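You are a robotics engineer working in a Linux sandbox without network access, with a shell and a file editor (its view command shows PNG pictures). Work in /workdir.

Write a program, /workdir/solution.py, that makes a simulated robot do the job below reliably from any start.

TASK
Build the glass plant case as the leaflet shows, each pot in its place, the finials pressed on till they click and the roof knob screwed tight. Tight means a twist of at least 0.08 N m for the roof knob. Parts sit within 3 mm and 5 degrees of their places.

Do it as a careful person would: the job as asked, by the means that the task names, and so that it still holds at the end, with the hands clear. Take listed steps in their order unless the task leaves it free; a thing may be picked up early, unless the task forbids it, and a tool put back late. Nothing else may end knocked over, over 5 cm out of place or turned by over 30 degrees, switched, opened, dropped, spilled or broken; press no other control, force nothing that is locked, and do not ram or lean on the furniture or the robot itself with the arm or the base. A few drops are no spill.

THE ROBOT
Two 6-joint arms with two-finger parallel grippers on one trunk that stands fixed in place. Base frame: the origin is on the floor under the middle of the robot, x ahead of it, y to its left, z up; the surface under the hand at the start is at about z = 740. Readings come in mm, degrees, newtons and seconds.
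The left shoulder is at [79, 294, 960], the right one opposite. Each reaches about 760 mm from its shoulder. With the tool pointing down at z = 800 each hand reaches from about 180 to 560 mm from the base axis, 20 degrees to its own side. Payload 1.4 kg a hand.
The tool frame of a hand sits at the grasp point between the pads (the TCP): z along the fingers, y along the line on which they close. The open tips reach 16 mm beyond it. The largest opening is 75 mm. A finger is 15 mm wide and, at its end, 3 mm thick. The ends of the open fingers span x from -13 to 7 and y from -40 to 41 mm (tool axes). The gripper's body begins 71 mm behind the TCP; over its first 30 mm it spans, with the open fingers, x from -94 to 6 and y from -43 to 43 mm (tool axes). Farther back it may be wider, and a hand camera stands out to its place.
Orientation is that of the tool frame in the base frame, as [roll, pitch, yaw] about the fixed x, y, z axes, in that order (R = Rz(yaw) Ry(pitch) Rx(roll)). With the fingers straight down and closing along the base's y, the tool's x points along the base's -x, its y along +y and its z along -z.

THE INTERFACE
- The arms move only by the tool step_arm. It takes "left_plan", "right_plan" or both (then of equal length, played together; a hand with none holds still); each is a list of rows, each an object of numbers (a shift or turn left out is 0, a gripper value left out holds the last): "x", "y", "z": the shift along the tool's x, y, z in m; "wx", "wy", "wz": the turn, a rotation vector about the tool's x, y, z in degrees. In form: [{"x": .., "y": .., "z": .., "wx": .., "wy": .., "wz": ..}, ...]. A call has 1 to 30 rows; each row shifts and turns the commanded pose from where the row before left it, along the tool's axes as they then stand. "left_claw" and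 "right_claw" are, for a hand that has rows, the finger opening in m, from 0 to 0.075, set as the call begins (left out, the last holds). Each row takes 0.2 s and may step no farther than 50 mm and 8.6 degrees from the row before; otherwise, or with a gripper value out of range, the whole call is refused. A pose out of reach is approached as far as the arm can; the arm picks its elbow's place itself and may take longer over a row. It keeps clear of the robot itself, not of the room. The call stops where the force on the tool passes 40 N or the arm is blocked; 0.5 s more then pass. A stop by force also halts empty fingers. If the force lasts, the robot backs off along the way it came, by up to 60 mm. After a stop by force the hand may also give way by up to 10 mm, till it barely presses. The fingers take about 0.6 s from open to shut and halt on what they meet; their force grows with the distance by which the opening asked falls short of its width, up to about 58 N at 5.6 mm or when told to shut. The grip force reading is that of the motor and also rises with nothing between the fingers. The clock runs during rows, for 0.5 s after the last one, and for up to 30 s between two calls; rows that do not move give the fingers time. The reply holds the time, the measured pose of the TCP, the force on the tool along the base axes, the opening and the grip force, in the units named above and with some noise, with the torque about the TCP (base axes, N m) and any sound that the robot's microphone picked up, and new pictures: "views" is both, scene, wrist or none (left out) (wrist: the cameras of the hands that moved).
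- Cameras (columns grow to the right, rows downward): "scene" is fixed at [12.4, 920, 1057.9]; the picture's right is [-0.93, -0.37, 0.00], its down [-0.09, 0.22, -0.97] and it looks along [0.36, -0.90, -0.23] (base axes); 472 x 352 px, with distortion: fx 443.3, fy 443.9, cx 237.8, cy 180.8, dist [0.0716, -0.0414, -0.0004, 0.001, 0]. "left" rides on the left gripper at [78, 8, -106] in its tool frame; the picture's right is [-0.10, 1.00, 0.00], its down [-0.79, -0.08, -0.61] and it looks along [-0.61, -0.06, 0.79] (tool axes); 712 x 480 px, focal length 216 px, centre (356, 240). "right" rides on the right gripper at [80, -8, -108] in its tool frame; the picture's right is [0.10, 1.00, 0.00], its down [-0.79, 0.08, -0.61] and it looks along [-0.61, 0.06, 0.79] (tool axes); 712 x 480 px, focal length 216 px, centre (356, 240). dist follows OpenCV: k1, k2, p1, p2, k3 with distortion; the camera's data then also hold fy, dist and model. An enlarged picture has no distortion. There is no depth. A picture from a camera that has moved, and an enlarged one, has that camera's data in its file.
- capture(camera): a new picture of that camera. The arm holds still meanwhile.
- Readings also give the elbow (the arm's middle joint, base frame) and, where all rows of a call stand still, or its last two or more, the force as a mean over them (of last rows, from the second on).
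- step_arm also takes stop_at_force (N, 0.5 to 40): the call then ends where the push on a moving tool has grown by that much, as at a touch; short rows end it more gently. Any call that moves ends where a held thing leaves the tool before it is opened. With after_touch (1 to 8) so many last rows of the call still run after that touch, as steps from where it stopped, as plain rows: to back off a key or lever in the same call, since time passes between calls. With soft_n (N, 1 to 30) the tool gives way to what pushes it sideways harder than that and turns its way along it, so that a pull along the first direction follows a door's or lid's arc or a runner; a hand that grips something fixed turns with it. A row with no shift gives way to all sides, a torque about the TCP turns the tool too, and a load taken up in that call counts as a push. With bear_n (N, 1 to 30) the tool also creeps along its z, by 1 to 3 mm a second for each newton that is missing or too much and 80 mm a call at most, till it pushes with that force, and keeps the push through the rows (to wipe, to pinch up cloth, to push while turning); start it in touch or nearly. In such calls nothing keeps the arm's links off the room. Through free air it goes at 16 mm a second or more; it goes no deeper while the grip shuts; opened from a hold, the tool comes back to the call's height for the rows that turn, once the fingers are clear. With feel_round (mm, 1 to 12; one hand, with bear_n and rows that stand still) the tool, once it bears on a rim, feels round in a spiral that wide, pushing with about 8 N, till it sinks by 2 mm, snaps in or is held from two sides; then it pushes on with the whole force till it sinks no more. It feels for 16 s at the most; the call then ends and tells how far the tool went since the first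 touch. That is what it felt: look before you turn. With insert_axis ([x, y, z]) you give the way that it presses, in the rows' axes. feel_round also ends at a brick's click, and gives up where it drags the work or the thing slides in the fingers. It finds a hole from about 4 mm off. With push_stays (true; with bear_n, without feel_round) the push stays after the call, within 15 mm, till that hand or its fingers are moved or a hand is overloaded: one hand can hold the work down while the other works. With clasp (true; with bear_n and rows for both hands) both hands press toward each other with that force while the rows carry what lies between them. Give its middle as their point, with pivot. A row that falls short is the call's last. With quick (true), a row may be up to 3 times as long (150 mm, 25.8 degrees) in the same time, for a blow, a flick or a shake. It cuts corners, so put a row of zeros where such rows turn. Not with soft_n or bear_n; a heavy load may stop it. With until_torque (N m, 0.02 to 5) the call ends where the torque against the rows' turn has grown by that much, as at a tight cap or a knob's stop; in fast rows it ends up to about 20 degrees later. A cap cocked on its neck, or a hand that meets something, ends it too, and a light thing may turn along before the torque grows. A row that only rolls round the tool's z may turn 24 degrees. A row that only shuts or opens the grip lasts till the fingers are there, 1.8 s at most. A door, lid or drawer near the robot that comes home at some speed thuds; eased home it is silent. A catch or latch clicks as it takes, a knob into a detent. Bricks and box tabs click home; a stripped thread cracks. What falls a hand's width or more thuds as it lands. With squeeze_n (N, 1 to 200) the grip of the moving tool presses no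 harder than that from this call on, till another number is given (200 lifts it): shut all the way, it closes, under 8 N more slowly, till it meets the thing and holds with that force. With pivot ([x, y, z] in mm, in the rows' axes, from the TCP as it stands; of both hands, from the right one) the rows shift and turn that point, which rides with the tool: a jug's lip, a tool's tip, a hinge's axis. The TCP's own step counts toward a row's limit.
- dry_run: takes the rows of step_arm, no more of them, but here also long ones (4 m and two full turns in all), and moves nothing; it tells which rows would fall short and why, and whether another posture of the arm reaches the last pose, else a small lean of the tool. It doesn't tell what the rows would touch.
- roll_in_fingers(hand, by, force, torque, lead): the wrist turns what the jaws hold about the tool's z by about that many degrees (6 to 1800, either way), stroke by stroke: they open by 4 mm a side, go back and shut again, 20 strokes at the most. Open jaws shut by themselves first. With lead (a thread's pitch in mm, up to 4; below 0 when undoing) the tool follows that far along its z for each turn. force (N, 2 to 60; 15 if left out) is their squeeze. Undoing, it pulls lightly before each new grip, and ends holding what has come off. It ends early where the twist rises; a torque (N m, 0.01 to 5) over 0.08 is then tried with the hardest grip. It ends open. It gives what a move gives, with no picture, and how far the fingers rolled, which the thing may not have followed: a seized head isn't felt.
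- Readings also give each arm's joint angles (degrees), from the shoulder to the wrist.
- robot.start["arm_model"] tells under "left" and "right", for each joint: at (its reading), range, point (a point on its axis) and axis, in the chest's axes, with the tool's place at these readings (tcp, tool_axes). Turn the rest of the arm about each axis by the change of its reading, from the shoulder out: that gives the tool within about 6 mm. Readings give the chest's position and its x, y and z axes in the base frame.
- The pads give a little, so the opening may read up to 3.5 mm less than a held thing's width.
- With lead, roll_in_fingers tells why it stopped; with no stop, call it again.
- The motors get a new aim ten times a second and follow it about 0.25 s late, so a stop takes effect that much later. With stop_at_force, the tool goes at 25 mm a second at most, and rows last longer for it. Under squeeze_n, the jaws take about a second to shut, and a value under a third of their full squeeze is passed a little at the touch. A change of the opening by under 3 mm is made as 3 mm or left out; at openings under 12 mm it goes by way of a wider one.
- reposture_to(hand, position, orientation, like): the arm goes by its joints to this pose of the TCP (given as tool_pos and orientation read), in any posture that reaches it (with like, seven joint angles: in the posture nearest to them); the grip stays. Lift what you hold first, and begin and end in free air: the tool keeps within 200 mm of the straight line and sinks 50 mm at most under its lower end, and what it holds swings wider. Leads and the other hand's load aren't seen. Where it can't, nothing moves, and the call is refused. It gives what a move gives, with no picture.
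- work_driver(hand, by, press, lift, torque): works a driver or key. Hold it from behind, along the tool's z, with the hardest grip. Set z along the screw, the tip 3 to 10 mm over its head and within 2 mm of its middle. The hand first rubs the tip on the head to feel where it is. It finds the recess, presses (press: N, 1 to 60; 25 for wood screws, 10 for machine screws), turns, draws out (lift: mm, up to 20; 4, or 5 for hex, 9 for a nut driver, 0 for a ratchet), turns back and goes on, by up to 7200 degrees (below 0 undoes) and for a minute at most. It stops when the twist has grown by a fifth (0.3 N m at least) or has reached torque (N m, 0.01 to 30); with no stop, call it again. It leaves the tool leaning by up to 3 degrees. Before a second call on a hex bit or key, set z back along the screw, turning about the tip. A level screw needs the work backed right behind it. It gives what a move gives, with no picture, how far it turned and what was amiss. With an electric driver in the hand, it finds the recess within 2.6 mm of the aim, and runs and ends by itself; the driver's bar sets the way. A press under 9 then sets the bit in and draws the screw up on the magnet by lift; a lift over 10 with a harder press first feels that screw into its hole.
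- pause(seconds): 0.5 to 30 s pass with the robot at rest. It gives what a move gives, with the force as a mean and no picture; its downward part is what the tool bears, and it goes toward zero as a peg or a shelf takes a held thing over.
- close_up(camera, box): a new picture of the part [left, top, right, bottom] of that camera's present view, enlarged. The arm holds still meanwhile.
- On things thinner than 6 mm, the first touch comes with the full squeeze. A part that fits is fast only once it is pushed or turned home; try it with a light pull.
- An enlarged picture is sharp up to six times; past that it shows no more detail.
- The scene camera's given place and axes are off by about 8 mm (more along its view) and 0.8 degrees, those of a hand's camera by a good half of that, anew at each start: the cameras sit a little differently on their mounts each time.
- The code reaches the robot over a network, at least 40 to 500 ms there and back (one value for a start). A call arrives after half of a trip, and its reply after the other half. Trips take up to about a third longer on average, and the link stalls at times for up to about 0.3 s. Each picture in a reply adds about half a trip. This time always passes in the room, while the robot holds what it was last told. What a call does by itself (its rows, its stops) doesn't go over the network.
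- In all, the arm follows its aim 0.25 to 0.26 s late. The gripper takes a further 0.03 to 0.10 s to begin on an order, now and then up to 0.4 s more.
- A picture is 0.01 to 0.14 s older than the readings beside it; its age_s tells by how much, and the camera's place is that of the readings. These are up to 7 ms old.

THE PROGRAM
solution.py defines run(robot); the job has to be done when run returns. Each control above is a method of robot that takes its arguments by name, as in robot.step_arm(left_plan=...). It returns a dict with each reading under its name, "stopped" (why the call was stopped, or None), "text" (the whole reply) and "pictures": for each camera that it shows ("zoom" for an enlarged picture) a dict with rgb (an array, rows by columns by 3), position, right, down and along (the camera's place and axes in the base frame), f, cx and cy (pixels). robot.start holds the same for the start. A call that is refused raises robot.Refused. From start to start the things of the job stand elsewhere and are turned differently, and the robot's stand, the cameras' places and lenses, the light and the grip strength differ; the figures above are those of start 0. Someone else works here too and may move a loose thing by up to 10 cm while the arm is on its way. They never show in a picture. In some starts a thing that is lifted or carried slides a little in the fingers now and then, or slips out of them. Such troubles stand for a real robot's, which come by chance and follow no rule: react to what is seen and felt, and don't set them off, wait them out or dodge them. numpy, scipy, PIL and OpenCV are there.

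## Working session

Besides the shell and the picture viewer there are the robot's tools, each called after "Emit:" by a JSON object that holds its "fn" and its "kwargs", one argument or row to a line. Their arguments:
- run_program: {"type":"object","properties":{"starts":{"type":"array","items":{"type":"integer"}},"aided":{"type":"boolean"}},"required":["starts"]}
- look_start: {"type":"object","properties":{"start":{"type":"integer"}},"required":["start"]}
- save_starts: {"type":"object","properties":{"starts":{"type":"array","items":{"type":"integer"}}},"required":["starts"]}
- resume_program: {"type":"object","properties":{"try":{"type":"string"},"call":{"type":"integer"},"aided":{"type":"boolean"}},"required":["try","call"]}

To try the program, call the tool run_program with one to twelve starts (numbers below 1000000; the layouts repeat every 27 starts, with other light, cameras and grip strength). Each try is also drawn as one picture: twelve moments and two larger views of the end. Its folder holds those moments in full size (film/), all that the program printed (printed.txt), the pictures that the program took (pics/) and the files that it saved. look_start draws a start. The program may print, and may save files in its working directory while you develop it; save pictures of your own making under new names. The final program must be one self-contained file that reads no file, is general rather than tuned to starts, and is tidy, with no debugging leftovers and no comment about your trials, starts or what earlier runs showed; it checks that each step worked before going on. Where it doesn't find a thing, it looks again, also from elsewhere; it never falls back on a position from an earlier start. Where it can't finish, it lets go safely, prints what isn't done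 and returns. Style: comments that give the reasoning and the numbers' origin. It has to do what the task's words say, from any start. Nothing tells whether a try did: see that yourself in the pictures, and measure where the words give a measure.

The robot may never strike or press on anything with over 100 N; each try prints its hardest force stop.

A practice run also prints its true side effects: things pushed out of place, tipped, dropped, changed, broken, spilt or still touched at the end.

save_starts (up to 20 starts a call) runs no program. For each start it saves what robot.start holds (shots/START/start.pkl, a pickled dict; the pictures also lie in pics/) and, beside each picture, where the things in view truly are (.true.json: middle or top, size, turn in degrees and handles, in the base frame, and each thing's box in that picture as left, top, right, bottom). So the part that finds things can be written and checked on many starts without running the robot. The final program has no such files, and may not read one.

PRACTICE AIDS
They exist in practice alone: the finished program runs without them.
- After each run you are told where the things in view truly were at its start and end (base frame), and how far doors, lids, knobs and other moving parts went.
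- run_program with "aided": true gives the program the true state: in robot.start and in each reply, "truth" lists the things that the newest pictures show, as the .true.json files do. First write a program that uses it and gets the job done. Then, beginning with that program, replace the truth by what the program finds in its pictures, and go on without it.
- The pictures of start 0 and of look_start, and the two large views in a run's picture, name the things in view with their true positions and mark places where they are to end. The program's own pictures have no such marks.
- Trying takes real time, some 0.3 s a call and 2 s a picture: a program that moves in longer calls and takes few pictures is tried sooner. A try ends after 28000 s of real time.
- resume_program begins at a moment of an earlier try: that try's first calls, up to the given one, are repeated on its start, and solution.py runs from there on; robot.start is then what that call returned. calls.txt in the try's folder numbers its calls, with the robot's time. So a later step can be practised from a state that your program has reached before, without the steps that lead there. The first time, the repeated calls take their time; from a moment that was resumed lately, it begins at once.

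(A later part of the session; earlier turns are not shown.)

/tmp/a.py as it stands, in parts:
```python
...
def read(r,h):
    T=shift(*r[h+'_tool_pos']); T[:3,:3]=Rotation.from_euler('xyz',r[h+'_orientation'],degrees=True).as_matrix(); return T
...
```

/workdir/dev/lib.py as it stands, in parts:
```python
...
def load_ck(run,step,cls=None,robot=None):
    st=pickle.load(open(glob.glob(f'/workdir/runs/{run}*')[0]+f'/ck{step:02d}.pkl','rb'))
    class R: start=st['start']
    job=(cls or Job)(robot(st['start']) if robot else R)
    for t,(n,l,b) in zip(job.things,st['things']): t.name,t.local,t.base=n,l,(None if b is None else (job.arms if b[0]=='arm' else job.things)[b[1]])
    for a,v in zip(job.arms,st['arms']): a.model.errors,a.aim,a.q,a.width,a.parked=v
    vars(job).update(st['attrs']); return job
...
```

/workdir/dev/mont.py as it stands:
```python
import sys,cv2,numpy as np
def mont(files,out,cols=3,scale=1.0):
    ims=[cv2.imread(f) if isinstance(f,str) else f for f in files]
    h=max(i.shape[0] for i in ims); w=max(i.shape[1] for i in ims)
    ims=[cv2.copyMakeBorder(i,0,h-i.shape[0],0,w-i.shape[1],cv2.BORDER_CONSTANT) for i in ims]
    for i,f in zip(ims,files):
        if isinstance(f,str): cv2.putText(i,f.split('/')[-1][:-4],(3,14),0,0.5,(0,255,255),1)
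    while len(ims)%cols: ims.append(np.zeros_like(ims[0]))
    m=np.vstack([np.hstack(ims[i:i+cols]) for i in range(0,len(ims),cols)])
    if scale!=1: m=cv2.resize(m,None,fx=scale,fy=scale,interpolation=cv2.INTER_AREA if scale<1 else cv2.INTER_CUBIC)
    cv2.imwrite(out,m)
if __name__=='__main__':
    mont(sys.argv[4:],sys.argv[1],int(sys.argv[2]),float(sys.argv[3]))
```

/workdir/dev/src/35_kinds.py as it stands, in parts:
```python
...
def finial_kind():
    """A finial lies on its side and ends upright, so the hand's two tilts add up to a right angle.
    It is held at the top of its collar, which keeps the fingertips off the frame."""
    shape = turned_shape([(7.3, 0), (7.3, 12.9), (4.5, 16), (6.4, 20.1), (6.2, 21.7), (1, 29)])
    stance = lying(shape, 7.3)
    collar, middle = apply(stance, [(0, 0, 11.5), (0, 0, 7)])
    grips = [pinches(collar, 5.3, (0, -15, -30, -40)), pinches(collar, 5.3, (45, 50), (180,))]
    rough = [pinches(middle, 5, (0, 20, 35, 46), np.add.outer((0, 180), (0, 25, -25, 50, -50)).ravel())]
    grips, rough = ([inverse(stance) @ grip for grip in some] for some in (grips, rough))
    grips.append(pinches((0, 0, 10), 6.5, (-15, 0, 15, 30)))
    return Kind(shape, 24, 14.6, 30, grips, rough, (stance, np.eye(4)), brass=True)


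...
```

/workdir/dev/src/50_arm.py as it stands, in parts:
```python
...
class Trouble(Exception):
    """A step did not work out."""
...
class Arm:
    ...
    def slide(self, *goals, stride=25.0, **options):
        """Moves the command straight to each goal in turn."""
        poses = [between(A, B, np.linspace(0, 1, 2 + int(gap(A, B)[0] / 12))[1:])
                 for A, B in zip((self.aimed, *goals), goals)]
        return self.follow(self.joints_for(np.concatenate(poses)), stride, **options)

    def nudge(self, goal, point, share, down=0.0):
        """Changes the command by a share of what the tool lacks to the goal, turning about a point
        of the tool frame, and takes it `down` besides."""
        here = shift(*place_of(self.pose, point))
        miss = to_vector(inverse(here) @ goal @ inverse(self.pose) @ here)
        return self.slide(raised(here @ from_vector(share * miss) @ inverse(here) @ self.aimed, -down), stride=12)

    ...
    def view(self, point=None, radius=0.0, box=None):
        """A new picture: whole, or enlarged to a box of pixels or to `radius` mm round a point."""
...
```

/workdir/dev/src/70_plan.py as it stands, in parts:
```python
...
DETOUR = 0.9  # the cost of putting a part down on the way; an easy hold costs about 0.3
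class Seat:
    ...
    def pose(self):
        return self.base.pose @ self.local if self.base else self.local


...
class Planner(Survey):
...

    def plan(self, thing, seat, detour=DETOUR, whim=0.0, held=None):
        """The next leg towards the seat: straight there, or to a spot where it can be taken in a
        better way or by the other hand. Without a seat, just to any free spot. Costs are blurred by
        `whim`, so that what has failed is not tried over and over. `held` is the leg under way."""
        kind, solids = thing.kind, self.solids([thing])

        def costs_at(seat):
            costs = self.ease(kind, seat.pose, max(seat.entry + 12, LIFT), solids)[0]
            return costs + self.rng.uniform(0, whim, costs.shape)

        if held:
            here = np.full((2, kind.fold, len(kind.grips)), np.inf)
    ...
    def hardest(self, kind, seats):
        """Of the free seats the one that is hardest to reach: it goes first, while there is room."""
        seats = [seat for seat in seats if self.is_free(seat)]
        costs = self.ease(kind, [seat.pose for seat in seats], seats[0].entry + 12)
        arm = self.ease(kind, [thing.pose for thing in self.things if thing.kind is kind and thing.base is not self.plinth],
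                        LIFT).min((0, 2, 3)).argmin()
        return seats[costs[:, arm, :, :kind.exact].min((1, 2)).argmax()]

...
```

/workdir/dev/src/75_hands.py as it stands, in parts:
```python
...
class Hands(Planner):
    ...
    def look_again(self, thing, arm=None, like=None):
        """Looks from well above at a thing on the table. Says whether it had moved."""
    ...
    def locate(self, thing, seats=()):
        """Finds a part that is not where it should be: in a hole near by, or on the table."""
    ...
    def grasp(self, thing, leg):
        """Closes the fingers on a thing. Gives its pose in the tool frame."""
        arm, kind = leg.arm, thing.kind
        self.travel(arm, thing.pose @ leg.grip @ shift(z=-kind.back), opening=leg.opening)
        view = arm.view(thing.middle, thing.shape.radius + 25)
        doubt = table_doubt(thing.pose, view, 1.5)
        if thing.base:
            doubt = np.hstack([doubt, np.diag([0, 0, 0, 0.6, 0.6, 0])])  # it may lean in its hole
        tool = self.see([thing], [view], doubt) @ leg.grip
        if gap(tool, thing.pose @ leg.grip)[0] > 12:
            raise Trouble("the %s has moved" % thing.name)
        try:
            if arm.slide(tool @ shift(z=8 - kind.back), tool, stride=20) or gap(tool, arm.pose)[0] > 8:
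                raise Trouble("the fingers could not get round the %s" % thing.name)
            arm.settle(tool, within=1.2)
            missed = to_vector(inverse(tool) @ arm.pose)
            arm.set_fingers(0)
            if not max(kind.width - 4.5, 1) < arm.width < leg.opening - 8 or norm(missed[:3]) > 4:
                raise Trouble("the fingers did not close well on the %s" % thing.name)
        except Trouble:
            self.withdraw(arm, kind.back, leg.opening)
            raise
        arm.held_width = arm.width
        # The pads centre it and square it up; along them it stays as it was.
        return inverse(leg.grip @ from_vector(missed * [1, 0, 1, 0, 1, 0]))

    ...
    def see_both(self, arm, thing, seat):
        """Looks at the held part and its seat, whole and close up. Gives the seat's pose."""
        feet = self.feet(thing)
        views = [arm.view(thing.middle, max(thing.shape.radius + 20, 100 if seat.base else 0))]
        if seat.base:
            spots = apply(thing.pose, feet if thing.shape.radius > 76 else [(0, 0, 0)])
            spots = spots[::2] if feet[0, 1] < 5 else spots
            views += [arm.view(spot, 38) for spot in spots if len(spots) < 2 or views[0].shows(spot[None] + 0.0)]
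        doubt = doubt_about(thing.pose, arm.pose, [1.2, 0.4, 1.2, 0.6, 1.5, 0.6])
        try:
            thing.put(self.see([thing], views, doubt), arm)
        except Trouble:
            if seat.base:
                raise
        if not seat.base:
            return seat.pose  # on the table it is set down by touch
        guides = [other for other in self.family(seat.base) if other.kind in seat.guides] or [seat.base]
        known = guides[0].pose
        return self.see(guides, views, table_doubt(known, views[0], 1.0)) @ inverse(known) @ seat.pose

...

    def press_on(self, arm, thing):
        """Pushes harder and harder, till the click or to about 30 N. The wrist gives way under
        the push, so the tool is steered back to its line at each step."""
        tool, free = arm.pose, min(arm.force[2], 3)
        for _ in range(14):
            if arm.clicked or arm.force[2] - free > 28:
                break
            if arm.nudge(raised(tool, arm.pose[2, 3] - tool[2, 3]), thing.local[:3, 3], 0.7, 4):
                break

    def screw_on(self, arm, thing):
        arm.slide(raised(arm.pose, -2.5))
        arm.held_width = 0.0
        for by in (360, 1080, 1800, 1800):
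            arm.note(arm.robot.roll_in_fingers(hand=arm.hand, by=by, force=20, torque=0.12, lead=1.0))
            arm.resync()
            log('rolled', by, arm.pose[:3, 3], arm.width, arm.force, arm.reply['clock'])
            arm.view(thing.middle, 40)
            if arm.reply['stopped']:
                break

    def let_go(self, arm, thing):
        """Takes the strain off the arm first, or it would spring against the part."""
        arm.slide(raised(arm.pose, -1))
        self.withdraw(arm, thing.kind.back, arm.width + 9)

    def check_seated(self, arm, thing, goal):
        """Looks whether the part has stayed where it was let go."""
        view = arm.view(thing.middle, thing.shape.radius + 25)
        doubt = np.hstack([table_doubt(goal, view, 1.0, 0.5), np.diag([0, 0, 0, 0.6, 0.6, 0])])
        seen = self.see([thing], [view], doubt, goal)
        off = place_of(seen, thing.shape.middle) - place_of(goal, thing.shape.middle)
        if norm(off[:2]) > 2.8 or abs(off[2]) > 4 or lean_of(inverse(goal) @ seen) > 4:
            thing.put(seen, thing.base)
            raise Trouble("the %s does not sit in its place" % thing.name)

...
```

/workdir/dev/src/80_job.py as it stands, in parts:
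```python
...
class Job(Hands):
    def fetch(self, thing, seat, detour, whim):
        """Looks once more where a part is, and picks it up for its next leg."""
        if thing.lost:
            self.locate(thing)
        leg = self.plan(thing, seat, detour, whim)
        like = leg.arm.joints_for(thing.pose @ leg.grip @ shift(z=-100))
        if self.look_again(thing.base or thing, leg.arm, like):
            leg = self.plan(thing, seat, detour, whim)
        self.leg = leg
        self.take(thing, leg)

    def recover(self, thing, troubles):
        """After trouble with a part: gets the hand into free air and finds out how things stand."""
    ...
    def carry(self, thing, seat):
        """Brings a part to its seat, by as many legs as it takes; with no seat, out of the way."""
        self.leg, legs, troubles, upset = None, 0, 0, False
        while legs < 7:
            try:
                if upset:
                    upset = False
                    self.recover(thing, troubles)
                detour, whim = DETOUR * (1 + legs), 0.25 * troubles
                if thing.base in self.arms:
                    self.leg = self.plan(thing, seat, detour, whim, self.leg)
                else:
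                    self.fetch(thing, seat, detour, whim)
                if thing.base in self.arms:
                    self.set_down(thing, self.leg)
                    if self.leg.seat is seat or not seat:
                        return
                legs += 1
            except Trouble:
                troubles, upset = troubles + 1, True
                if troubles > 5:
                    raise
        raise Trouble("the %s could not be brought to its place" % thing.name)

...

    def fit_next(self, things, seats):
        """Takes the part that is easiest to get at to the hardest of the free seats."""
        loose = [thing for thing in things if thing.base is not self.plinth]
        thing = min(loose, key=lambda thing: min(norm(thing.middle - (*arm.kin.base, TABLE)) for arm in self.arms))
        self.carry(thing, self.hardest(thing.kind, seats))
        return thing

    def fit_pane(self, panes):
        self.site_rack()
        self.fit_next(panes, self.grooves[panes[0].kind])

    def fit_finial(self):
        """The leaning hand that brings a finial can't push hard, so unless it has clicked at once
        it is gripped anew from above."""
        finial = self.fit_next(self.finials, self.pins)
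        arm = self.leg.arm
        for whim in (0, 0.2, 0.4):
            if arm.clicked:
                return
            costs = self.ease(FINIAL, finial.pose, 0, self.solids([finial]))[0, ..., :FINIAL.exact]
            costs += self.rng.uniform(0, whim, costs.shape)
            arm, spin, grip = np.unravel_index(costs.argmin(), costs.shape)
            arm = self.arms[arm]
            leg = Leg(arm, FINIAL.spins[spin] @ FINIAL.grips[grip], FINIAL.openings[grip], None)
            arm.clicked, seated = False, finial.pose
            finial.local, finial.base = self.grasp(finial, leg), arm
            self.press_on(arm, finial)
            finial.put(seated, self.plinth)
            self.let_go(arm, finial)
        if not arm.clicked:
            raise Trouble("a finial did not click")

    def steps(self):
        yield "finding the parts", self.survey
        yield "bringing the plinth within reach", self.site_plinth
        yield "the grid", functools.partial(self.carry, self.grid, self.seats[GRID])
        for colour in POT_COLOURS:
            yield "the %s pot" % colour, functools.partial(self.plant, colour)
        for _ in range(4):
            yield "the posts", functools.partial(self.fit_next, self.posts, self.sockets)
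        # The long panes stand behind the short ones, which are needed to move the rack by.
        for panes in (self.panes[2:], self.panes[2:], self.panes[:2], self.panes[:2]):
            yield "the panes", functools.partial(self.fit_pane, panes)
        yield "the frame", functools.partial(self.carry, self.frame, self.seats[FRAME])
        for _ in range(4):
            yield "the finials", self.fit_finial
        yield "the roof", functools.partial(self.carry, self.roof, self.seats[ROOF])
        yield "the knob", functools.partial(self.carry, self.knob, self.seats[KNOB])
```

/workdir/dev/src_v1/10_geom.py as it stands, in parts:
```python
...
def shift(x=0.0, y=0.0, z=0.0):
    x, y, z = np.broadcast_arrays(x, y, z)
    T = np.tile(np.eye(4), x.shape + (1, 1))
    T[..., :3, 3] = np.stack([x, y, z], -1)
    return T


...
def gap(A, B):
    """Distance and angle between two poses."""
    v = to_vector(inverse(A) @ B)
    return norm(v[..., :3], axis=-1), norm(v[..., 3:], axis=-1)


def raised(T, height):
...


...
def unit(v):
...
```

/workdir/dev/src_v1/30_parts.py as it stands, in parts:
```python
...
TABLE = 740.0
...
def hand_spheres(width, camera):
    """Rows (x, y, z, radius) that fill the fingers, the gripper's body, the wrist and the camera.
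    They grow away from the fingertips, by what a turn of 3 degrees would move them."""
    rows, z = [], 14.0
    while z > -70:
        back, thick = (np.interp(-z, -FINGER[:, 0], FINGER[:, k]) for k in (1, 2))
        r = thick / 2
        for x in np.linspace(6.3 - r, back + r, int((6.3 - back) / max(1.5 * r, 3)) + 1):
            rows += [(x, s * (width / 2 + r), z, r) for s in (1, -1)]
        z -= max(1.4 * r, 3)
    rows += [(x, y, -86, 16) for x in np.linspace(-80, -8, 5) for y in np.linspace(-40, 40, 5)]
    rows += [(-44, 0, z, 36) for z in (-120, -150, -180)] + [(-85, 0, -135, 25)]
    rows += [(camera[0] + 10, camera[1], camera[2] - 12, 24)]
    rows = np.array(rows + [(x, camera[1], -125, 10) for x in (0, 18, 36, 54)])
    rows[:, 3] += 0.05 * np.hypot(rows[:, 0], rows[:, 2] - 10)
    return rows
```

```bash
cd /workdir; grep -v "fit#\| mv \|judge" runs/026_start0/trace.txt | cut -c1-400 | head -120
```

```text
[0 1s] begin 21:10:29
[501 1s] STEP 16 the finials
[501 2s]  leg finial left from [ 249. -215.  759.] lean 20 to [ 362. -112.  759.] lean 20 table
[504 15s]   look [ 243. -216.  747.]
[512 32s]  leg finial right from [ 251. -220.  758.] lean 0 to [ 340. -165.  758.] lean 0 table
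[515 43s]   look [ 244. -217.  747.]
[515 44s]  leg finial right from [ 251. -218.  758.] lean 0 to [ 280. -148.  758.] lean 0 table
[525 74s]   lowered h 1.1 lag 3.0 F [-2.5  1.2 16.4]
[527 80s]  leg finial right from [ 282. -162.  758.] lean 40 to [445. 107. 904.] lean 50 plinth
[529 86s]   look [ 281. -156.  747.]
[538 99s]   ! step_arm stopped in row 1 (right hand): the force on the tool passed its limit at 41 N (the readings are from after the stop); the commanded pose is now the measured one ['stopped in row 1 (right hand): the force on the tool passed its limit at 41 N (the readings are from after the stop); the commanded pose is now the measured one']
[538 99s]   TROUBLE the fingers did not close well on the finial
[539 103s]  leg finial right from [ 281. -161.  758.] lean 40 to [445. 107. 904.] lean 50 plinth
[541 106s]   look [ 280. -155.  747.]
[545 112s]   ! step_arm stopped in row 3 (right hand): the force on the tool passed its limit at 42 N (the readings are from after the stop); the commanded pose is now the measured one ['stopped in row 3 (right hand): the force on the tool passed its limit at 42 N (the readings are from after the stop); the commanded pose is now the measured one']
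[549 118s]   ! step_arm stopped in row 3 (right hand): the force on the tool passed its limit at 45 N (the readings are from after the stop); the commanded pose is now the measured one ['stopped in row 3 (right hand): the force on the tool passed its limit at 45 N (the readings are from after the stop); the commanded pose is now the measured one']
[550 120s]   TROUBLE the fingers did not close well on the finial
[551 124s]  leg finial right from [ 280. -158.  759.] lean 30 to [445. 106. 902.] lean 60 plinth
[553 128s]   look [ 280. -155.  747.]
[571 175s]   lowered h 0.4 lag 4.4 F [0.7 0.3 4.3]
[574 185s]   TROUBLE the finial does not sit in its place
[576 189s]   look [364.  64. 752.]
[578 193s]   look [447. 117. 898.]
[578 194s]  leg finial left from [445. 115. 904.] lean 15 to [445. 115. 904.] lean 15 plinth
[581 203s]   look [366.  64. 752.]
[598 246s]   lowered h -0.3 lag 6.7 F [-2.5  0.1  5.8]
[601 254s]   TROUBLE the finial does not sit in its place
```

```bash
cd /workdir; sed -n '/^\[515/,/^\[578/p' runs/026_start0/trace.txt | cut -c1-200 | grep -v "  ! "
```

```text
[515 43s]   look [ 244. -217.  747.]
[515 43s]     judge finial 0.76 [ 252.62 -224.57  747.12] [0.52 0.35 0.12]
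[515 43s]     judge finial 0.43 [ 201.7  -278.5   745.55] [0.52 0.35 0.13]
[515 43s]     judge finial 0.42 [ 201.47 -306.96  746.76] [0.53 0.34 0.12]
[515 43s]     judge finial 0.35 [ 195.75 -312.36  739.74] [0.53 0.35 0.12]
[515 44s]     judge finial 0.38 [ 195.58 -328.2   738.73] [0.53 0.34 0.12]
[515 44s]  leg finial right from [ 251. -218.  758.] lean 0 to [ 280. -148.  758.] lean 0 table
[516 47s]       mv 4 at [ 248.99 -218.3   784.86] lag [-1.57 -0.43 -2.95] rot 0.2 F [0.7 0.1 0.4] w 38.5
[517 49s]    fit#2 finial sh 0.84 n 83 su 0.6 d [-0.67 -0.59  0.69 -0.04  0.04  0.15] sd [0.35 0.07 0.18 0.23 0.33 0.35]
[517 49s]    fit#3 finial sh 0.86 n 85 su 0.8 d [-0.72 -0.42  0.85  0.61  0.23  0.24] sd [0.37 0.07 0.23 0.23 0.8  1.06]
[517 49s]    fit#4 finial sh 0.92 n 91 su 1.0 d [-0.83 -0.09  1.13  2.15  0.67  0.37] sd [0.38 0.07 0.27 0.22 0.98 2.48]
[518 51s]       mv 4 at [ 248.71 -219.76  758.22] lag [-1.1  -1.38 -0.99] rot 0.4 F [0.5 0.1 1. ] w 38.5
[519 52s]       mv 2 at [ 249.6  -218.45  758.18] lag [-0.97 -1.04 -1.73] rot 0.1 F [-0.3 -0.8  0.5] w 38.5
[520 54s]       mv 1 at [ 249.52 -218.04  758.28] lag [-1.05 -0.63 -1.62] rot 0.2 F [ 0.3 -0.3 -0.2] w 13.7
[521 58s]       mv 5 at [ 250.66 -218.05  788.32] lag [ 0.12 -0.63 -0.59] rot 0.3 F [-0.2 -0.5  0. ] w 13.7
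[522 68s]       mv 29 at [ 277.81 -148.    767.2 ] lag [-2.39  0.25 -1.61] rot 0.4 F [-0.2  0.3  0.3] w 13.7
[523 70s]    fit#5 finial(held) sh 0.83 n 50 su 0.5 d [-0.02 -0.46  0.18  0.23  0.04  0.15] sd [0.3  0.15 0.25 0.41 0.87 0.58]
[523 70s]    fit#6 finial(held) sh 0.82 n 49 su 0.3 d [-0.11 -0.49  0.2   0.24  0.06  0.4 ] sd [0.32 0.2  0.3  0.56 1.06 1.75]
[523 70s]    fit#7 finial(held) sh 0.85 n 50 su 0.2 d [-0.17 -0.5   0.2   0.21 -0.07  0.57] sd [0.33 0.21 0.31 0.59 1.11 4.07]
[524 72s]       mv 3 at [ 278.62 -147.93  759.72] lag [-1.57 -0.19 -0.93] rot 0.4 F [-0.4 -0.6  1.2] w 13.7
[525 74s]       mv 3 at [ 278.71 -148.97  756.43] lag [-2.1 -1.3  3. ] rot 0.5 F [-2.5  1.2 16.4] w 13.7
[525 74s]   lowered h 1.1 lag 3.0 F [-2.5  1.2 16.4]
[526 76s]       mv 2 at [ 278.8  -149.37  756.65] lag [ 0.11 -0.39  1.2 ] rot 0.1 F [-1.5  2.2 12.7] w 13.7
[527 80s]       mv 7 at [ 277.7  -149.29  781.76] lag [-1.13 -0.26 -4.89] rot 0.2 F [-0.4 -0.2 -1.6] w 22.7
[527 80s]  leg finial right from [ 282. -162.  758.] lean 40 to [445. 107. 904.] lean 50 plinth
[528 85s]       mv 21 at [ 282.04 -212.62  851.29] lag [-1.92 -0.52 -1.92] rot 0.4 F [-1.1  0.4 -0.6] w 22.7
[529 86s]   look [ 281. -156.  747.]
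[529 86s]     judge finial 0.85 [ 278.74 -140.44  747.89] [0.5  0.37 0.13]
[530 88s]       mv 7 at [ 282.1  -180.36  779.59] lag [-0.74 -0.5  -1.27] rot 0.2 F [ 0.4 -0.8  1.2] w 28.8
[531 89s]    fit#8 finial sh 0.96 n 87 su 1.3 d [-1.72 -0.56  1.38  0.02  0.13  0.39] sd [0.42 0.08 0.11 0.25 0.33 0.34]
[532 91s]       mv 4 at [ 280.55 -162.54  759.99] lag [ 1.28 -1.31  0.74] rot 0.8 F [ 0.8 -8.3 27. ] w 28.8
[533 93s]       mv 2 at [ 278.14 -162.43  759.38] lag [-0.23 -2.11  0.65] rot 1.5 F [  2.  -10.2  27.6] w 28.8
[534 94s]       mv 3 at [ 278.31 -162.74  758.46] lag [-0.84 -3.26 -0.2 ] rot 2.3 F [  0.1 -10.1  32.2] w 28.8
[535 95s]       mv 3 at [ 277.29 -162.22  758.34] lag [-2.5  -3.8  -0.91] rot 3.1 F [  0.  -12.9  33.9] w 28.8
[536 97s]       mv 3 at [ 277.52 -162.01  759.28] lag [-3.63 -4.28 -0.65] rot 3.5 F [  1.4 -13.4  32.6] w 28.8
[537 98s]       mv 2 at [ 277.02 -161.82  758.28] lag [-5.33 -4.64 -1.68] rot 4.1 F [  0.4 -14.8  35.9] w 28.8
[538 99s]       mv 1 at [ 276.27 -162.28  762.  ] lag [ 0.02 -0.   -0.02] rot 0.0 F [-1.4 -3.8 15.2] w 22.3
[538 99s]   TROUBLE the fingers did not close well on the finial
[539 103s]       mv 7 at [ 281.07 -179.02  782.88] lag [ 2.25  2.39 -2.1 ] rot 0.6 F [-0.3  0.8 -1.5] w 28.4
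[539 103s]  leg finial right from [ 281. -161.  758.] lean 40 to [445. 107. 904.] lean 50 plinth
[540 105s]       mv 7 at [ 285.79 -210.33  850.68] lag [ 2.39  0.91 -2.52] rot 0.9 F [-0.5 -0.2 -0.8] w 28.4
[541 106s]   look [ 280. -155.  747.]
[541 106s]     judge finial 0.87 [ 278.01 -140.47  747.88] [0.51 0.37 0.13]
[542 109s]       mv 7 at [ 285.14 -179.28  778.15] lag [ 2.91  0.6  -2.72] rot 1.3 F [0.7 0.4 0.8] w 28.4
[543 110s]    fit#9 finial sh 0.95 n 86 su 1.0 d [-1.2  -0.33  1.18  0.04  0.09  0.13] sd [0.43 0.08 0.11 0.26 0.34 0.35]
[544 111s]       mv 4 at [ 282.06 -164.89  758.94] lag [ 3.03 -3.84 -0.11] rot 1.2 F [  1.3 -11.5  30.3] w 28.4
[545 112s]       mv 3 at [ 283.17 -165.42  758.43] lag [ 0.02 -0.   -0.02] rot 0.0 F [ 2.2 -2.5 18. ] w 28.4
[546 114s]       mv 3 at [ 281.26 -164.9   758.13] lag [ 1.02 -2.54 -0.75] rot 1.0 F [ 3.1 -9.7 30.4] w 28.4
[547 115s]       mv 3 at [ 279.96 -164.59  757.31] lag [ 1.31 -4.91 -2.24] rot 2.0 F [  3.1 -13.7  30.5] w 28.4
[548 117s]       mv 3 at [ 278.37 -164.19  756.32] lag [ 0.41 -6.95 -4.52] rot 3.1 F [  5.3 -16.2  35.4] w 28.1
[549 118s]       mv 3 at [ 282.5  -165.22  758.27] lag [ 0.02 -0.   -0.02] rot 0.0 F [ 2.1 -4.9 17.5] w 28.4
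[550 120s]       mv 1 at [ 281.69 -164.5   758.63] lag [-0.79  0.72  0.34] rot 0.4 F [-0.7 -5.4 20.2] w 13.7
[550 120s]   TROUBLE the fingers did not close well on the finial
[551 124s]       mv 7 at [ 280.03 -179.87  779.23] lag [-3.82  3.22 -2.85] rot 0.7 F [-0.5  1.2 -1.1] w 28.4
[551 124s]  leg finial right from [ 280. -158.  759.] lean 30 to [445. 106. 902.] lean 60 plinth
[552 127s]       mv 7 at [ 283.12 -209.91  849.32] lag [ 0.32  1.36 -3.88] rot 0.8 F [ 1.3 -0.3 -0.9] w 28.4
[553 128s]   look [ 280. -155.  747.]
[553 128s]     judge finial 0.84 [ 282.73 -139.14  748.02] [0.5  0.37 0.13]
[554 131s]       mv 6 at [ 283.69 -170.34  783.71] lag [-2.56  1.6  -0.81] rot 0.8 F [-1.1  0.2  1.7] w 28.4
[555 132s]    fit#10 finial sh 0.93 n 79 su 1.3 d [-0.83 -0.68  1.6  -0.02  0.05  0.47] sd [0.46 0.08 0.05 0.24 0.34 0.34]
[556 134s]       mv 4 at [ 281.59 -156.34  759.12] lag [-2.38  1.34 -1.02] rot 0.3 F [-0.2 -1.2  3.6] w 28.4
[557 135s]       mv 2 at [ 282.67 -157.26  759.09] lag [-2.94  1.36 -1.78] rot 0.9 F [-1.2  0.3  2.2] w 28.4
[558 136s]       mv 2 at [ 283.16 -157.26  759.13] lag [-3.34  1.66 -2.5 ] rot 0.9 F [-1.9 -0.1  0.8] w 28.4
[559 138s]       mv 1 at [ 283.26 -157.26  759.15] lag [-3.24  1.66 -2.49] rot 0.8 F [0.  0.2 0.3] w 13.7
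[560 142s]       mv 5 at [ 283.12 -157.69  787.77] lag [-3.35  1.23 -2.87] rot 0.7 F [ 0.1  0.1 -0.9] w 13.7
[562 153s]       mv 33 at [439.73 108.14 920.46] lag [-4.78  0.72 -4.03] rot 0.8 F [4.3 2.  0.1] w 13.7
[564 156s]    fit#11 finial(held) sh 0.79 n 79 su 1.2 d [-0.14 -0.77  0.83  0.74 -0.04  0.04] sd [0.73 0.11 0.06 0.29 0.94 0.58]
[564 156s]    fit#12 finial(held) sh 0.85 n 87 su 0.5 d [-0.02 -0.19  0.86  1.39 -0.42  0.04] sd [0.86 0.12 0.06 0.32 1.17 1.74]
[564 156s]    fit#13 frame sh 0.79 n 201 su 1.5 d [ 0.62 -0.32  1.13  0.42  0.16  0.55] sd [0.03 0.13 0.07 0.05 0.05 0.04]
[564 156s]    fit#14 frame sh 0.75 n 190 su 0.6 d [ 0.58 -0.73  0.99  0.61  0.11  0.42] sd [0.04 0.16 0.08 0.05 0.05 0.06]
[564 157s]    fit#15 frame sh 0.78 n 200 su 0.2 d [ 0.61 -0.32  1.12  0.43  0.16  0.56] sd [0.03 0.13 0.07 0.05 0.05 0.04]
[565 159s]       mv 2 at [441.29 109.07 914.15] lag [-3.62  0.79 -2.96] rot 0.7 F [-2.7 -2.3 -0.5] w 13.7
[566 160s]       mv 2 at [443.78 108.46 916.27] lag [-3.64  0.75 -2.93] rot 0.9 F [-2.3 -0.9  0.3] w 13.7
[567 162s]       mv 2 at [444.2  108.78 917.07] lag [-4.    1.19 -2.74] rot 0.9 F [-2.9 -2.  -0.1] w 13.7
[568 163s]       mv 2 at [444.99 108.35 916.59] lag [-3.7   1.13 -3.26] rot 0.9 F [1.1 1.5 0.2] w 13.7
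[569 166s]       mv 3 at [444.4  109.67 909.3 ] lag [-4.25  2.49 -1.57] rot 0.7 F [0.8 0.6 0.3] w 13.7
[570 170s]       mv 3 at [445.7  109.76 902.41] lag [-3.15  3.14  0.53] rot 0.8 F [-0.6 -1.1  3.1] w 13.7
[571 175s]       mv 3 at [445.38 111.15 902.32] lag [-3.15  5.13  4.39] rot 1.7 F [0.7 0.3 4.3] w 13.7
[571 175s]   lowered h 0.4 lag 4.4 F [0.7 0.3 4.3]
[572 179s]       mv 3 at [443.76 113.57 902.61] lag [-1.6   2.43  1.27] rot 0.9 F [ 2.2 -1.2  2. ] w 13.7
[573 184s]       mv 7 at [441.15  90.73 914.36] lag [-2.61  3.29 -3.03] rot 0.9 F [ 2.6  1.6 -0.3] w 22.7
[574 185s]    fit#16 finial sh 0.81 n 66 su 1.9 d [ 0.57 -0.46  1.65  0.28  0.06 -0.02] sd [0.5  0.06 0.06 0.23 0.55 0.71]
[574 185s]    fit#17 finial sh 0.88 n 70 su 1.5 d [ 0.45 -3.41  1.68 -1.5   0.39 -0.  ] sd [0.7  0.07 0.06 0.24 1.03 2.14]
[574 185s]   TROUBLE the finial does not sit in its place
[575 188s]       mv 20 at [370.68 -11.29 945.06] lag [-3.51  1.56 -2.36] rot 0.6 F [ 0.5  0.5 -0.3] w 22.7
[576 189s]   look [364.  64. 752.]
[576 189s]     judge plinth 0.70 [365.8   63.53 741.62] None
[576 190s]     judge plinth 0.70 [365.79  63.53 741.62] None
[576 190s]     judge plinth 0.69 [365.79  63.52 741.62] None
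[576 190s]     judge plinth 0.34 [355.35  63.87 741.42] None
[577 192s]       mv 5 at [440.13  44.13 994.1 ] lag [-5.05  0.23  0.62] rot 0.5 F [-2.7 -2.3 -1.4] w 22.7
[578 193s]   look [447. 117. 898.]
```

```bash
cd /workdir/dev; python3 - <<'E'
from lib import *
job=load_ck('023',16)
for t in job.finials+[job.knob]: print(t.name,t.middle)
E
grep -h " mv " ../runs/01[5-9]*/trace.txt | awk -F'F \\[' '{print $2}' | tr -d ']' | awk '{n=sqrt($1*$1+$2*$2+$3*$3); printf "%d\n", n/2}' | sort -n | uniq -c | head -12; ls ../runs/026_start0/film | head -20
```

```text
finial [ 242.92 -215.78  747.2 ]
finial [ 482.8  -120.93  747.2 ]
finial [ 450.02 -218.59  747.2 ]
finial [ 668.7  -273.07  747.2 ]
knob [574.62 -69.92 754.7 ]
    127 0
     92 1
     10 2
      5 3
      8 4
      6 5
      2 6
      4 7
      2 9
      1 10
      1 12
      1 13
00_943s.png
01_943s.png
02_996s.png
03_996s.png
04_996s.png
05_1049s.png
06_1049s.png
07_1106s.png
08_1106s.png
09_1106s.png
10_1137s.png
11_1137s.png
```

```bash
cd /workdir/dev && python3 - <<'E'
p='src/35_kinds.py'; s=open(p).read()
s=s.replace("(0, -15, -30, -40))","(0, -15, -31))")
open(p,'w').write(s)
p='src/30_parts.py'; s=open(p).read()
s=s.replace("""    rows += [(-44, 0, z, 36)""","""    rows += [(-88, y, -60, 12) for y in (-30, -10, 10, 30)]  # the fingers' heels
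    rows += [(-44, 0, z, 36)""")
open(p,'w').write(s)
p='src/70_plan.py'; s=open(p).read()
s=s.replace("detour=DETOUR, whim=0.0, held=None):","detour=DETOUR, failed=(), held=None):")
s=s.replace("""Without a seat, just to any free spot. Costs are blurred by
        `whim`, so that what has failed is not tried over and over. `held` is the leg under way.\"\"\"""","""Without a seat, just to any free spot. The legs that have
        `failed` blur the costs, so that they are not tried over and over. `held` is the leg under way.\"\"\"""")
s=s.replace("""            return costs + self.rng.uniform(0, whim, costs.shape)
""","""            for leg in filter(None, failed):
                costs[leg.choice[0], :, leg.choice[2]] += 0.15
            return costs + self.rng.uniform(0, 0.15 * len(failed), costs.shape)
""")
open(p,'w').write(s)
p='src/75_hands.py'; s=open(p).read()
s=s.replace("""        try:
            if arm.slide(tool @ shift(z=8 - kind.back), tool, stride=20) or gap(tool, arm.pose)[0] > 8:
""","""        try:
            free = arm.force
            if (arm.slide(tool @ shift(z=8 - kind.back), tool, stride=20) or gap(tool, arm.pose)[0] > 9
                    or norm(arm.force - free) > 18):
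""")
s=s.replace("""        if norm(off[:2]) > 2.8 or""","""        ray = unit(thing.middle - view.eye)
        off -= 0.6 * (off @ ray) * ray  # one picture tells the distance least well
        if norm(off[:2]) > 2.8 or""")
s=s.replace("""        if seat.base:
            self.check_seated""","""        if seat.base and seat not in self.pins:  # a finial's click is yet to come
            self.check_seated""")
old=s[s.index('    def press_on('):s.index('    def screw_on(')]
new='''    def press_on(self, thing, leg):
        """Grips a part where it sits and pushes harder and harder, till the click or to about 30 N.
        The wrist gives way under the push, so the tool is steered back to its line at each step."""
        arm = leg.arm
        foot = self.grasp(thing, leg)[:3, 3]
        tool, free = arm.pose, min(arm.force[2], 3)
        arm.held_width, arm.clicked = 0.0, False
        for _ in range(14):
            if (arm.clicked or arm.force[2] - free > 28
                    or arm.nudge(raised(tool, arm.pose[2, 3] - tool[2, 3]), foot, 0.7, 4)):
                break
        self.let_go(arm, thing)

'''
s=s.replace(old,new)
open(p,'w').write(s)
p='src/80_job.py'; s=open(p).read()
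s=s.replace("detour, whim):","detour, failed):").replace("self.plan(thing, seat, detour, whim","self.plan(thing, seat, detour, failed").replace("self.fetch(thing, seat, detour, whim)","self.fetch(thing, seat, detour, failed)")
s=s.replace("self.leg, legs, troubles, upset = None, 0, 0, False","self.leg, legs, failed, upset = None, 0, [], False")
s=s.replace("self.recover(thing, troubles)\n                detour, whim = DETOUR * (1 + legs), 0.25 * troubles","self.recover(thing, len(failed))\n                detour = DETOUR * (1 + legs)")
s=s.replace("""                troubles, upset = troubles + 1, True
                if troubles > 5:""","""                failed, upset = failed + [self.leg], True
                if len(failed) > 5:""")
old=s[s.index('    def fit_next('):s.index('    def fit_pane(')]
new='''    def fit_next(self, things, seats):
        """Takes the part that is easiest to get at to the hardest of the free seats."""
        loose = [thing for thing in things if thing.base is not self.plinth]
        thing = min(loose, key=lambda thing: min(norm(thing.middle - (*arm.kin.base, TABLE)) for arm in self.arms))
        seat = self.hardest(thing.kind, seats)
        self.carry(thing, seat)
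        return thing, seat

'''
s=s.replace(old,new)
old=s[s.index('    def fit_finial('):s.index('    def steps(')]
new='''    def fit_finial(self):
        """The leaning hand that brings a finial is too soft to press it home, so it is gripped
        anew from above."""
        finial, pin = self.fit_next(self.finials, self.pins)
        failed = []
        while not self.leg.arm.clicked:
            if len(failed) > 3:
                raise Trouble("a finial did not click")
            self.leg = self.plan(finial, pin, np.inf, failed)
            failed.append(self.leg)
            try:
                self.press_on(finial, self.leg)
            except Trouble:
                self.look_again(self.plinth)
                self.locate(finial, [pin])
                if not finial.base:
                    self.carry(finial, pin)

'''
s=s.replace(old,new)
open(p,'w').write(s)
E
python3 cfg.py ck=023:16 moves=1 keep=1 halt=5
```

```text
try 023_start0 call 501
```

Emit:
{"fn": "resume_program", "kwargs": {
  "try": "023_start0",
  "call": 501
}}

```text
start 0: the program ran to its end; ended at 1504 s after 252 calls; force stops 1, the hardest at 65 N; side effects: none; picture: runs/027_start0/film.png
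truly, at the start (base frame, mm): case plinth middle [496.0, 80.0, 752.0], turned 24.0 degrees; pot grid middle [286.0, 249.0, 758.0], turned -98.0 degrees; orange thumb pot middle [206.0, 394.0, 773.0], turned 180.0 degrees; blue thumb pot middle [338.0, 504.0, 773.0], turned 42.0 degrees; yellow thumb pot middle [442.0, 477.0, 773.0], turned -97.0 degrees; white thumb pot middle [279.0, 395.0, 773.0], turned 50.0 degrees; corner post middle [348.0, -360.0, 819.0], turned -93.0 degrees; corner post middle [394.0, -363.0, 819.0], turned -93.0 degrees; corner post middle [440.0, -365.0, 819.0], turned -93.0 degrees; corner post middle [485.0, -368.0, 819.0], turned -93.0 degrees; short pane middle [379.0, 348.0, 799.0], turned -95.0 degrees; short pane middle [415.0, 345.0, 799.0], turned -95.0 degrees; long pane middle [451.0, 342.0, 799.0], turned -95.0 degrees; long pane middle [486.0, 338.0, 799.0], turned -95.0 degrees; top frame middle [348.0, -180.0, 745.0], turned -87.0 degrees; glazed roof middle [576.0, -248.0, 775.0], turned 85.0 degrees
truly, at the end (base frame, mm): case plinth middle [357.0, 66.0, 752.0], turned 0.0 degrees; pot grid middle [356.0, 66.0, 764.0], turned -180.0 degrees; orange thumb pot middle [319.0, 87.0, 779.0], turned 44.0 degrees; blue thumb pot middle [393.0, 88.0, 779.0], turned 119.0 degrees; yellow thumb pot middle [321.0, 43.0, 779.0], turned 27.0 degrees; white thumb pot middle [393.0, 43.0, 779.0], turned -81.0 degrees; corner post middle [437.0, 121.0, 821.0], turned 0.0 degrees; corner post middle [437.0, 11.0, 821.0], turned -90.0 degrees; corner post middle [277.0, 122.0, 821.0], turned 0.0 degrees; corner post middle [277.0, 12.0, 821.0], turned 0.0 degrees; short pane middle [437.0, 67.0, 818.0], turned 90.0 degrees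; short pane middle [277.0, 68.0, 818.0], turned 90.0 degrees; long pane middle [358.0, 12.0, 818.0], turned 180.0 degrees; long pane middle [358.0, 122.0, 818.0], turned 180.0 degrees; top frame middle [357.0, 67.0, 879.0], turned 0.0 degrees; glazed roof middle [356.0, 67.0, 912.0], turned 179.0 degrees
reached step 21 calls 753 real 712 cpu 30
```

```bash
cd /workdir; grep -v "fit#\| mv \|judge" runs/027_start0/trace.txt | cut -c1-400 | head -120
```

```text
[0 1s] begin 21:17:29
[501 1s] STEP 16 the finials
[501 1s]  leg finial right from [ 250. -219.  758.] lean 0 to [ 358. -209.  758.] lean 0 table
[503 7s]   look [ 243. -216.  747.]
[510 19s]  leg finial right from [ 252. -218.  758.] lean 0 to [ 417. -140.  758.] lean 0 table
[512 21s]   look [ 245. -216.  747.]
[512 22s]  leg finial right from [ 250. -218.  758.] lean 0 to [ 382. -173.  758.] lean 0 table
[520 35s]  leg finial right from [ 250. -218.  758.] lean 0 to [ 318. -226.  758.] lean 0 table
[522 40s]   look [ 244. -213.  747.]
[522 40s]  leg finial left from [ 251. -219.  757.] lean 45 to [445. 128. 906.] lean 45 plinth
[524 50s]   ! step_arm stopped in row 30 (left hand): the force on the tool passed its limit at 65 N (the readings are from after the stop) (hand on the robot's body); the commanded pose is now the measured one ["stopped in row 30 (left hand): the force on the tool passed its limit at 65 N (the readings are from after the stop) (hand on the robot's body); the commanded pose is now the measured one
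[524 50s]   TROUBLE the left arm was stopped: stopped in row 30 (left hand): the force on the tool passed its limit at 65 N (the readings are from after the stop) (hand on the robot's body); the commanded pose is now the measured one
[524 50s]  leg finial right from [ 251. -222.  758.] lean 31 to [445. 106. 902.] lean 59 plinth
[527 57s]   look [ 251. -226.  747.]
[528 61s]   ! step_arm stopped in row 7 (right hand): the arm was blocked (forearm on something outside); the commanded pose is now the measured one ['the right forearm leant on something, up to 13 N', 'stopped in row 7 (right hand): the arm was blocked (forearm on something outside); the commanded pose is now the measured one']
[528 61s]   TROUBLE the right arm was stopped: stopped in row 7 (right hand): the arm was blocked (forearm on something outside); the commanded pose is now the measured one
[528 61s]  leg finial left from [ 250. -220.  757.] lean 45 to [445. 128. 906.] lean 45 plinth
[531 72s]   look [ 250. -228.  747.]
[545 116s]   lowered h 2.1 lag 3.5 F [-0.4  0.3  4.5]
[547 124s]  leg finial left from [442. 119. 904.] lean 15 to [442. 119. 904.] lean 15 plinth
[553 139s]   ! step_arm None ['heard: snap']
[555 145s] STEP 17 the finials
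[555 145s]  leg finial right from [ 450. -219.  758.] lean 15 to [440.  -3. 899.] lean 75 plinth
[558 151s]   look [ 450. -219.  747.]
[572 185s]   lowered h 0.3 lag 6.8 F [-0.9 -2.3  3.3]
[574 193s]  leg finial right from [439.   4. 904.] lean 30 to [439.   4. 904.] lean 30 plinth
[583 217s]   ! step_arm None ['heard: snap']
[585 227s] STEP 18 the finials
[585 227s]  leg finial right from [ 483. -121.  758.] lean 15 to [ 257. -244.  759.] lean 15 table
[587 232s]   look [ 483. -121.  747.]
[597 252s]   lowered h -1.4 lag 4.2 F [-0.4  4.8 16.3]
[599 254s]  leg finial left from [ 258. -237.  757.] lean 45 to [276. 116. 906.] lean 45 plinth
[602 265s]   look [ 257. -244.  747.]
[614 291s]   lowered h 2.7 lag 6.2 F [-0.3 -1.4  3. ]
[616 302s]  leg finial left from [282. 122. 904.] lean 15 to [282. 122. 904.] lean 15 plinth
[623 316s]   ! step_arm None ['heard: snap']
[625 324s] STEP 19 the finials
[625 324s]  leg finial right from [ 660. -284.  758.] lean 35 to [ 428. -188.  759.] lean 35 table
[628 332s]   look [ 669. -273.  747.]
[635 346s]  leg finial right from [ 661. -283.  759.] lean 35 to [ 381. -131.  759.] lean 35 table
[637 350s]   look [ 669. -272.  747.]
[644 365s]  leg finial right from [ 665. -282.  759.] lean 35 to [ 388. -224.  759.] lean 35 table
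[646 370s]   look [ 675. -272.  747.]
[646 371s]  leg finial right from [ 667. -282.  759.] lean 35 to [ 378. -245.  759.] lean 35 table
[656 391s]   lowered h 1.0 lag 4.8 F [-1.4 -4.3 15.7]
[658 394s]  leg finial left from [ 383. -223.  757.] lean 45 to [273.   8. 906.] lean 45 plinth
[662 405s]   look [ 381. -230.  747.]
[675 434s]   lowered h 3.2 lag 7.0 F [-1.5  0.2  6.3]
[677 446s]  leg finial right from [281.   8. 904.] lean 15 to [281.   8. 904.] lean 15 plinth
[686 469s]   ! step_arm None ['heard: snap']
[688 477s] STEP 20 the roof
[688 477s]  leg roof right from [ 575. -251.  806.] lean 30 to [364.  58. 944.] lean 30 plinth
[690 481s]   look [ 581. -252.  778.]
[710 530s]   lowered h -0.9 lag 6.6 F [ 1.7  0.1 10.5]
[713 538s] STEP 21 the knob
[713 540s]  leg knob left from [572. -64. 766.] lean 40 to [322. 207. 766.] lean 40 table
[716 547s]   look [575. -70. 755.]
[725 580s]   lowered h -0.9 lag 4.0 F [-1.5  3.6 13.4]
[727 584s]  leg knob left from [324. 201. 766.] lean 0 to [364.  64. 964.] lean 0 plinth
[729 589s]   look [324. 201. 755.]
[747 635s]   lowered h 3.1 lag 5.4 F [ 0.7 -1.7 12.7]
[749 699s]   ! roll_in_fingers the arm has no room for the strokes ['fingers rolled: 68.0', 'strokes: 3', 'stopped: the arm has no room for the strokes']
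[749 699s] rolled 360 [362.72  62.21 965.72] 24.8 [ 2.2 -3.3  0.3] 1498.7
```

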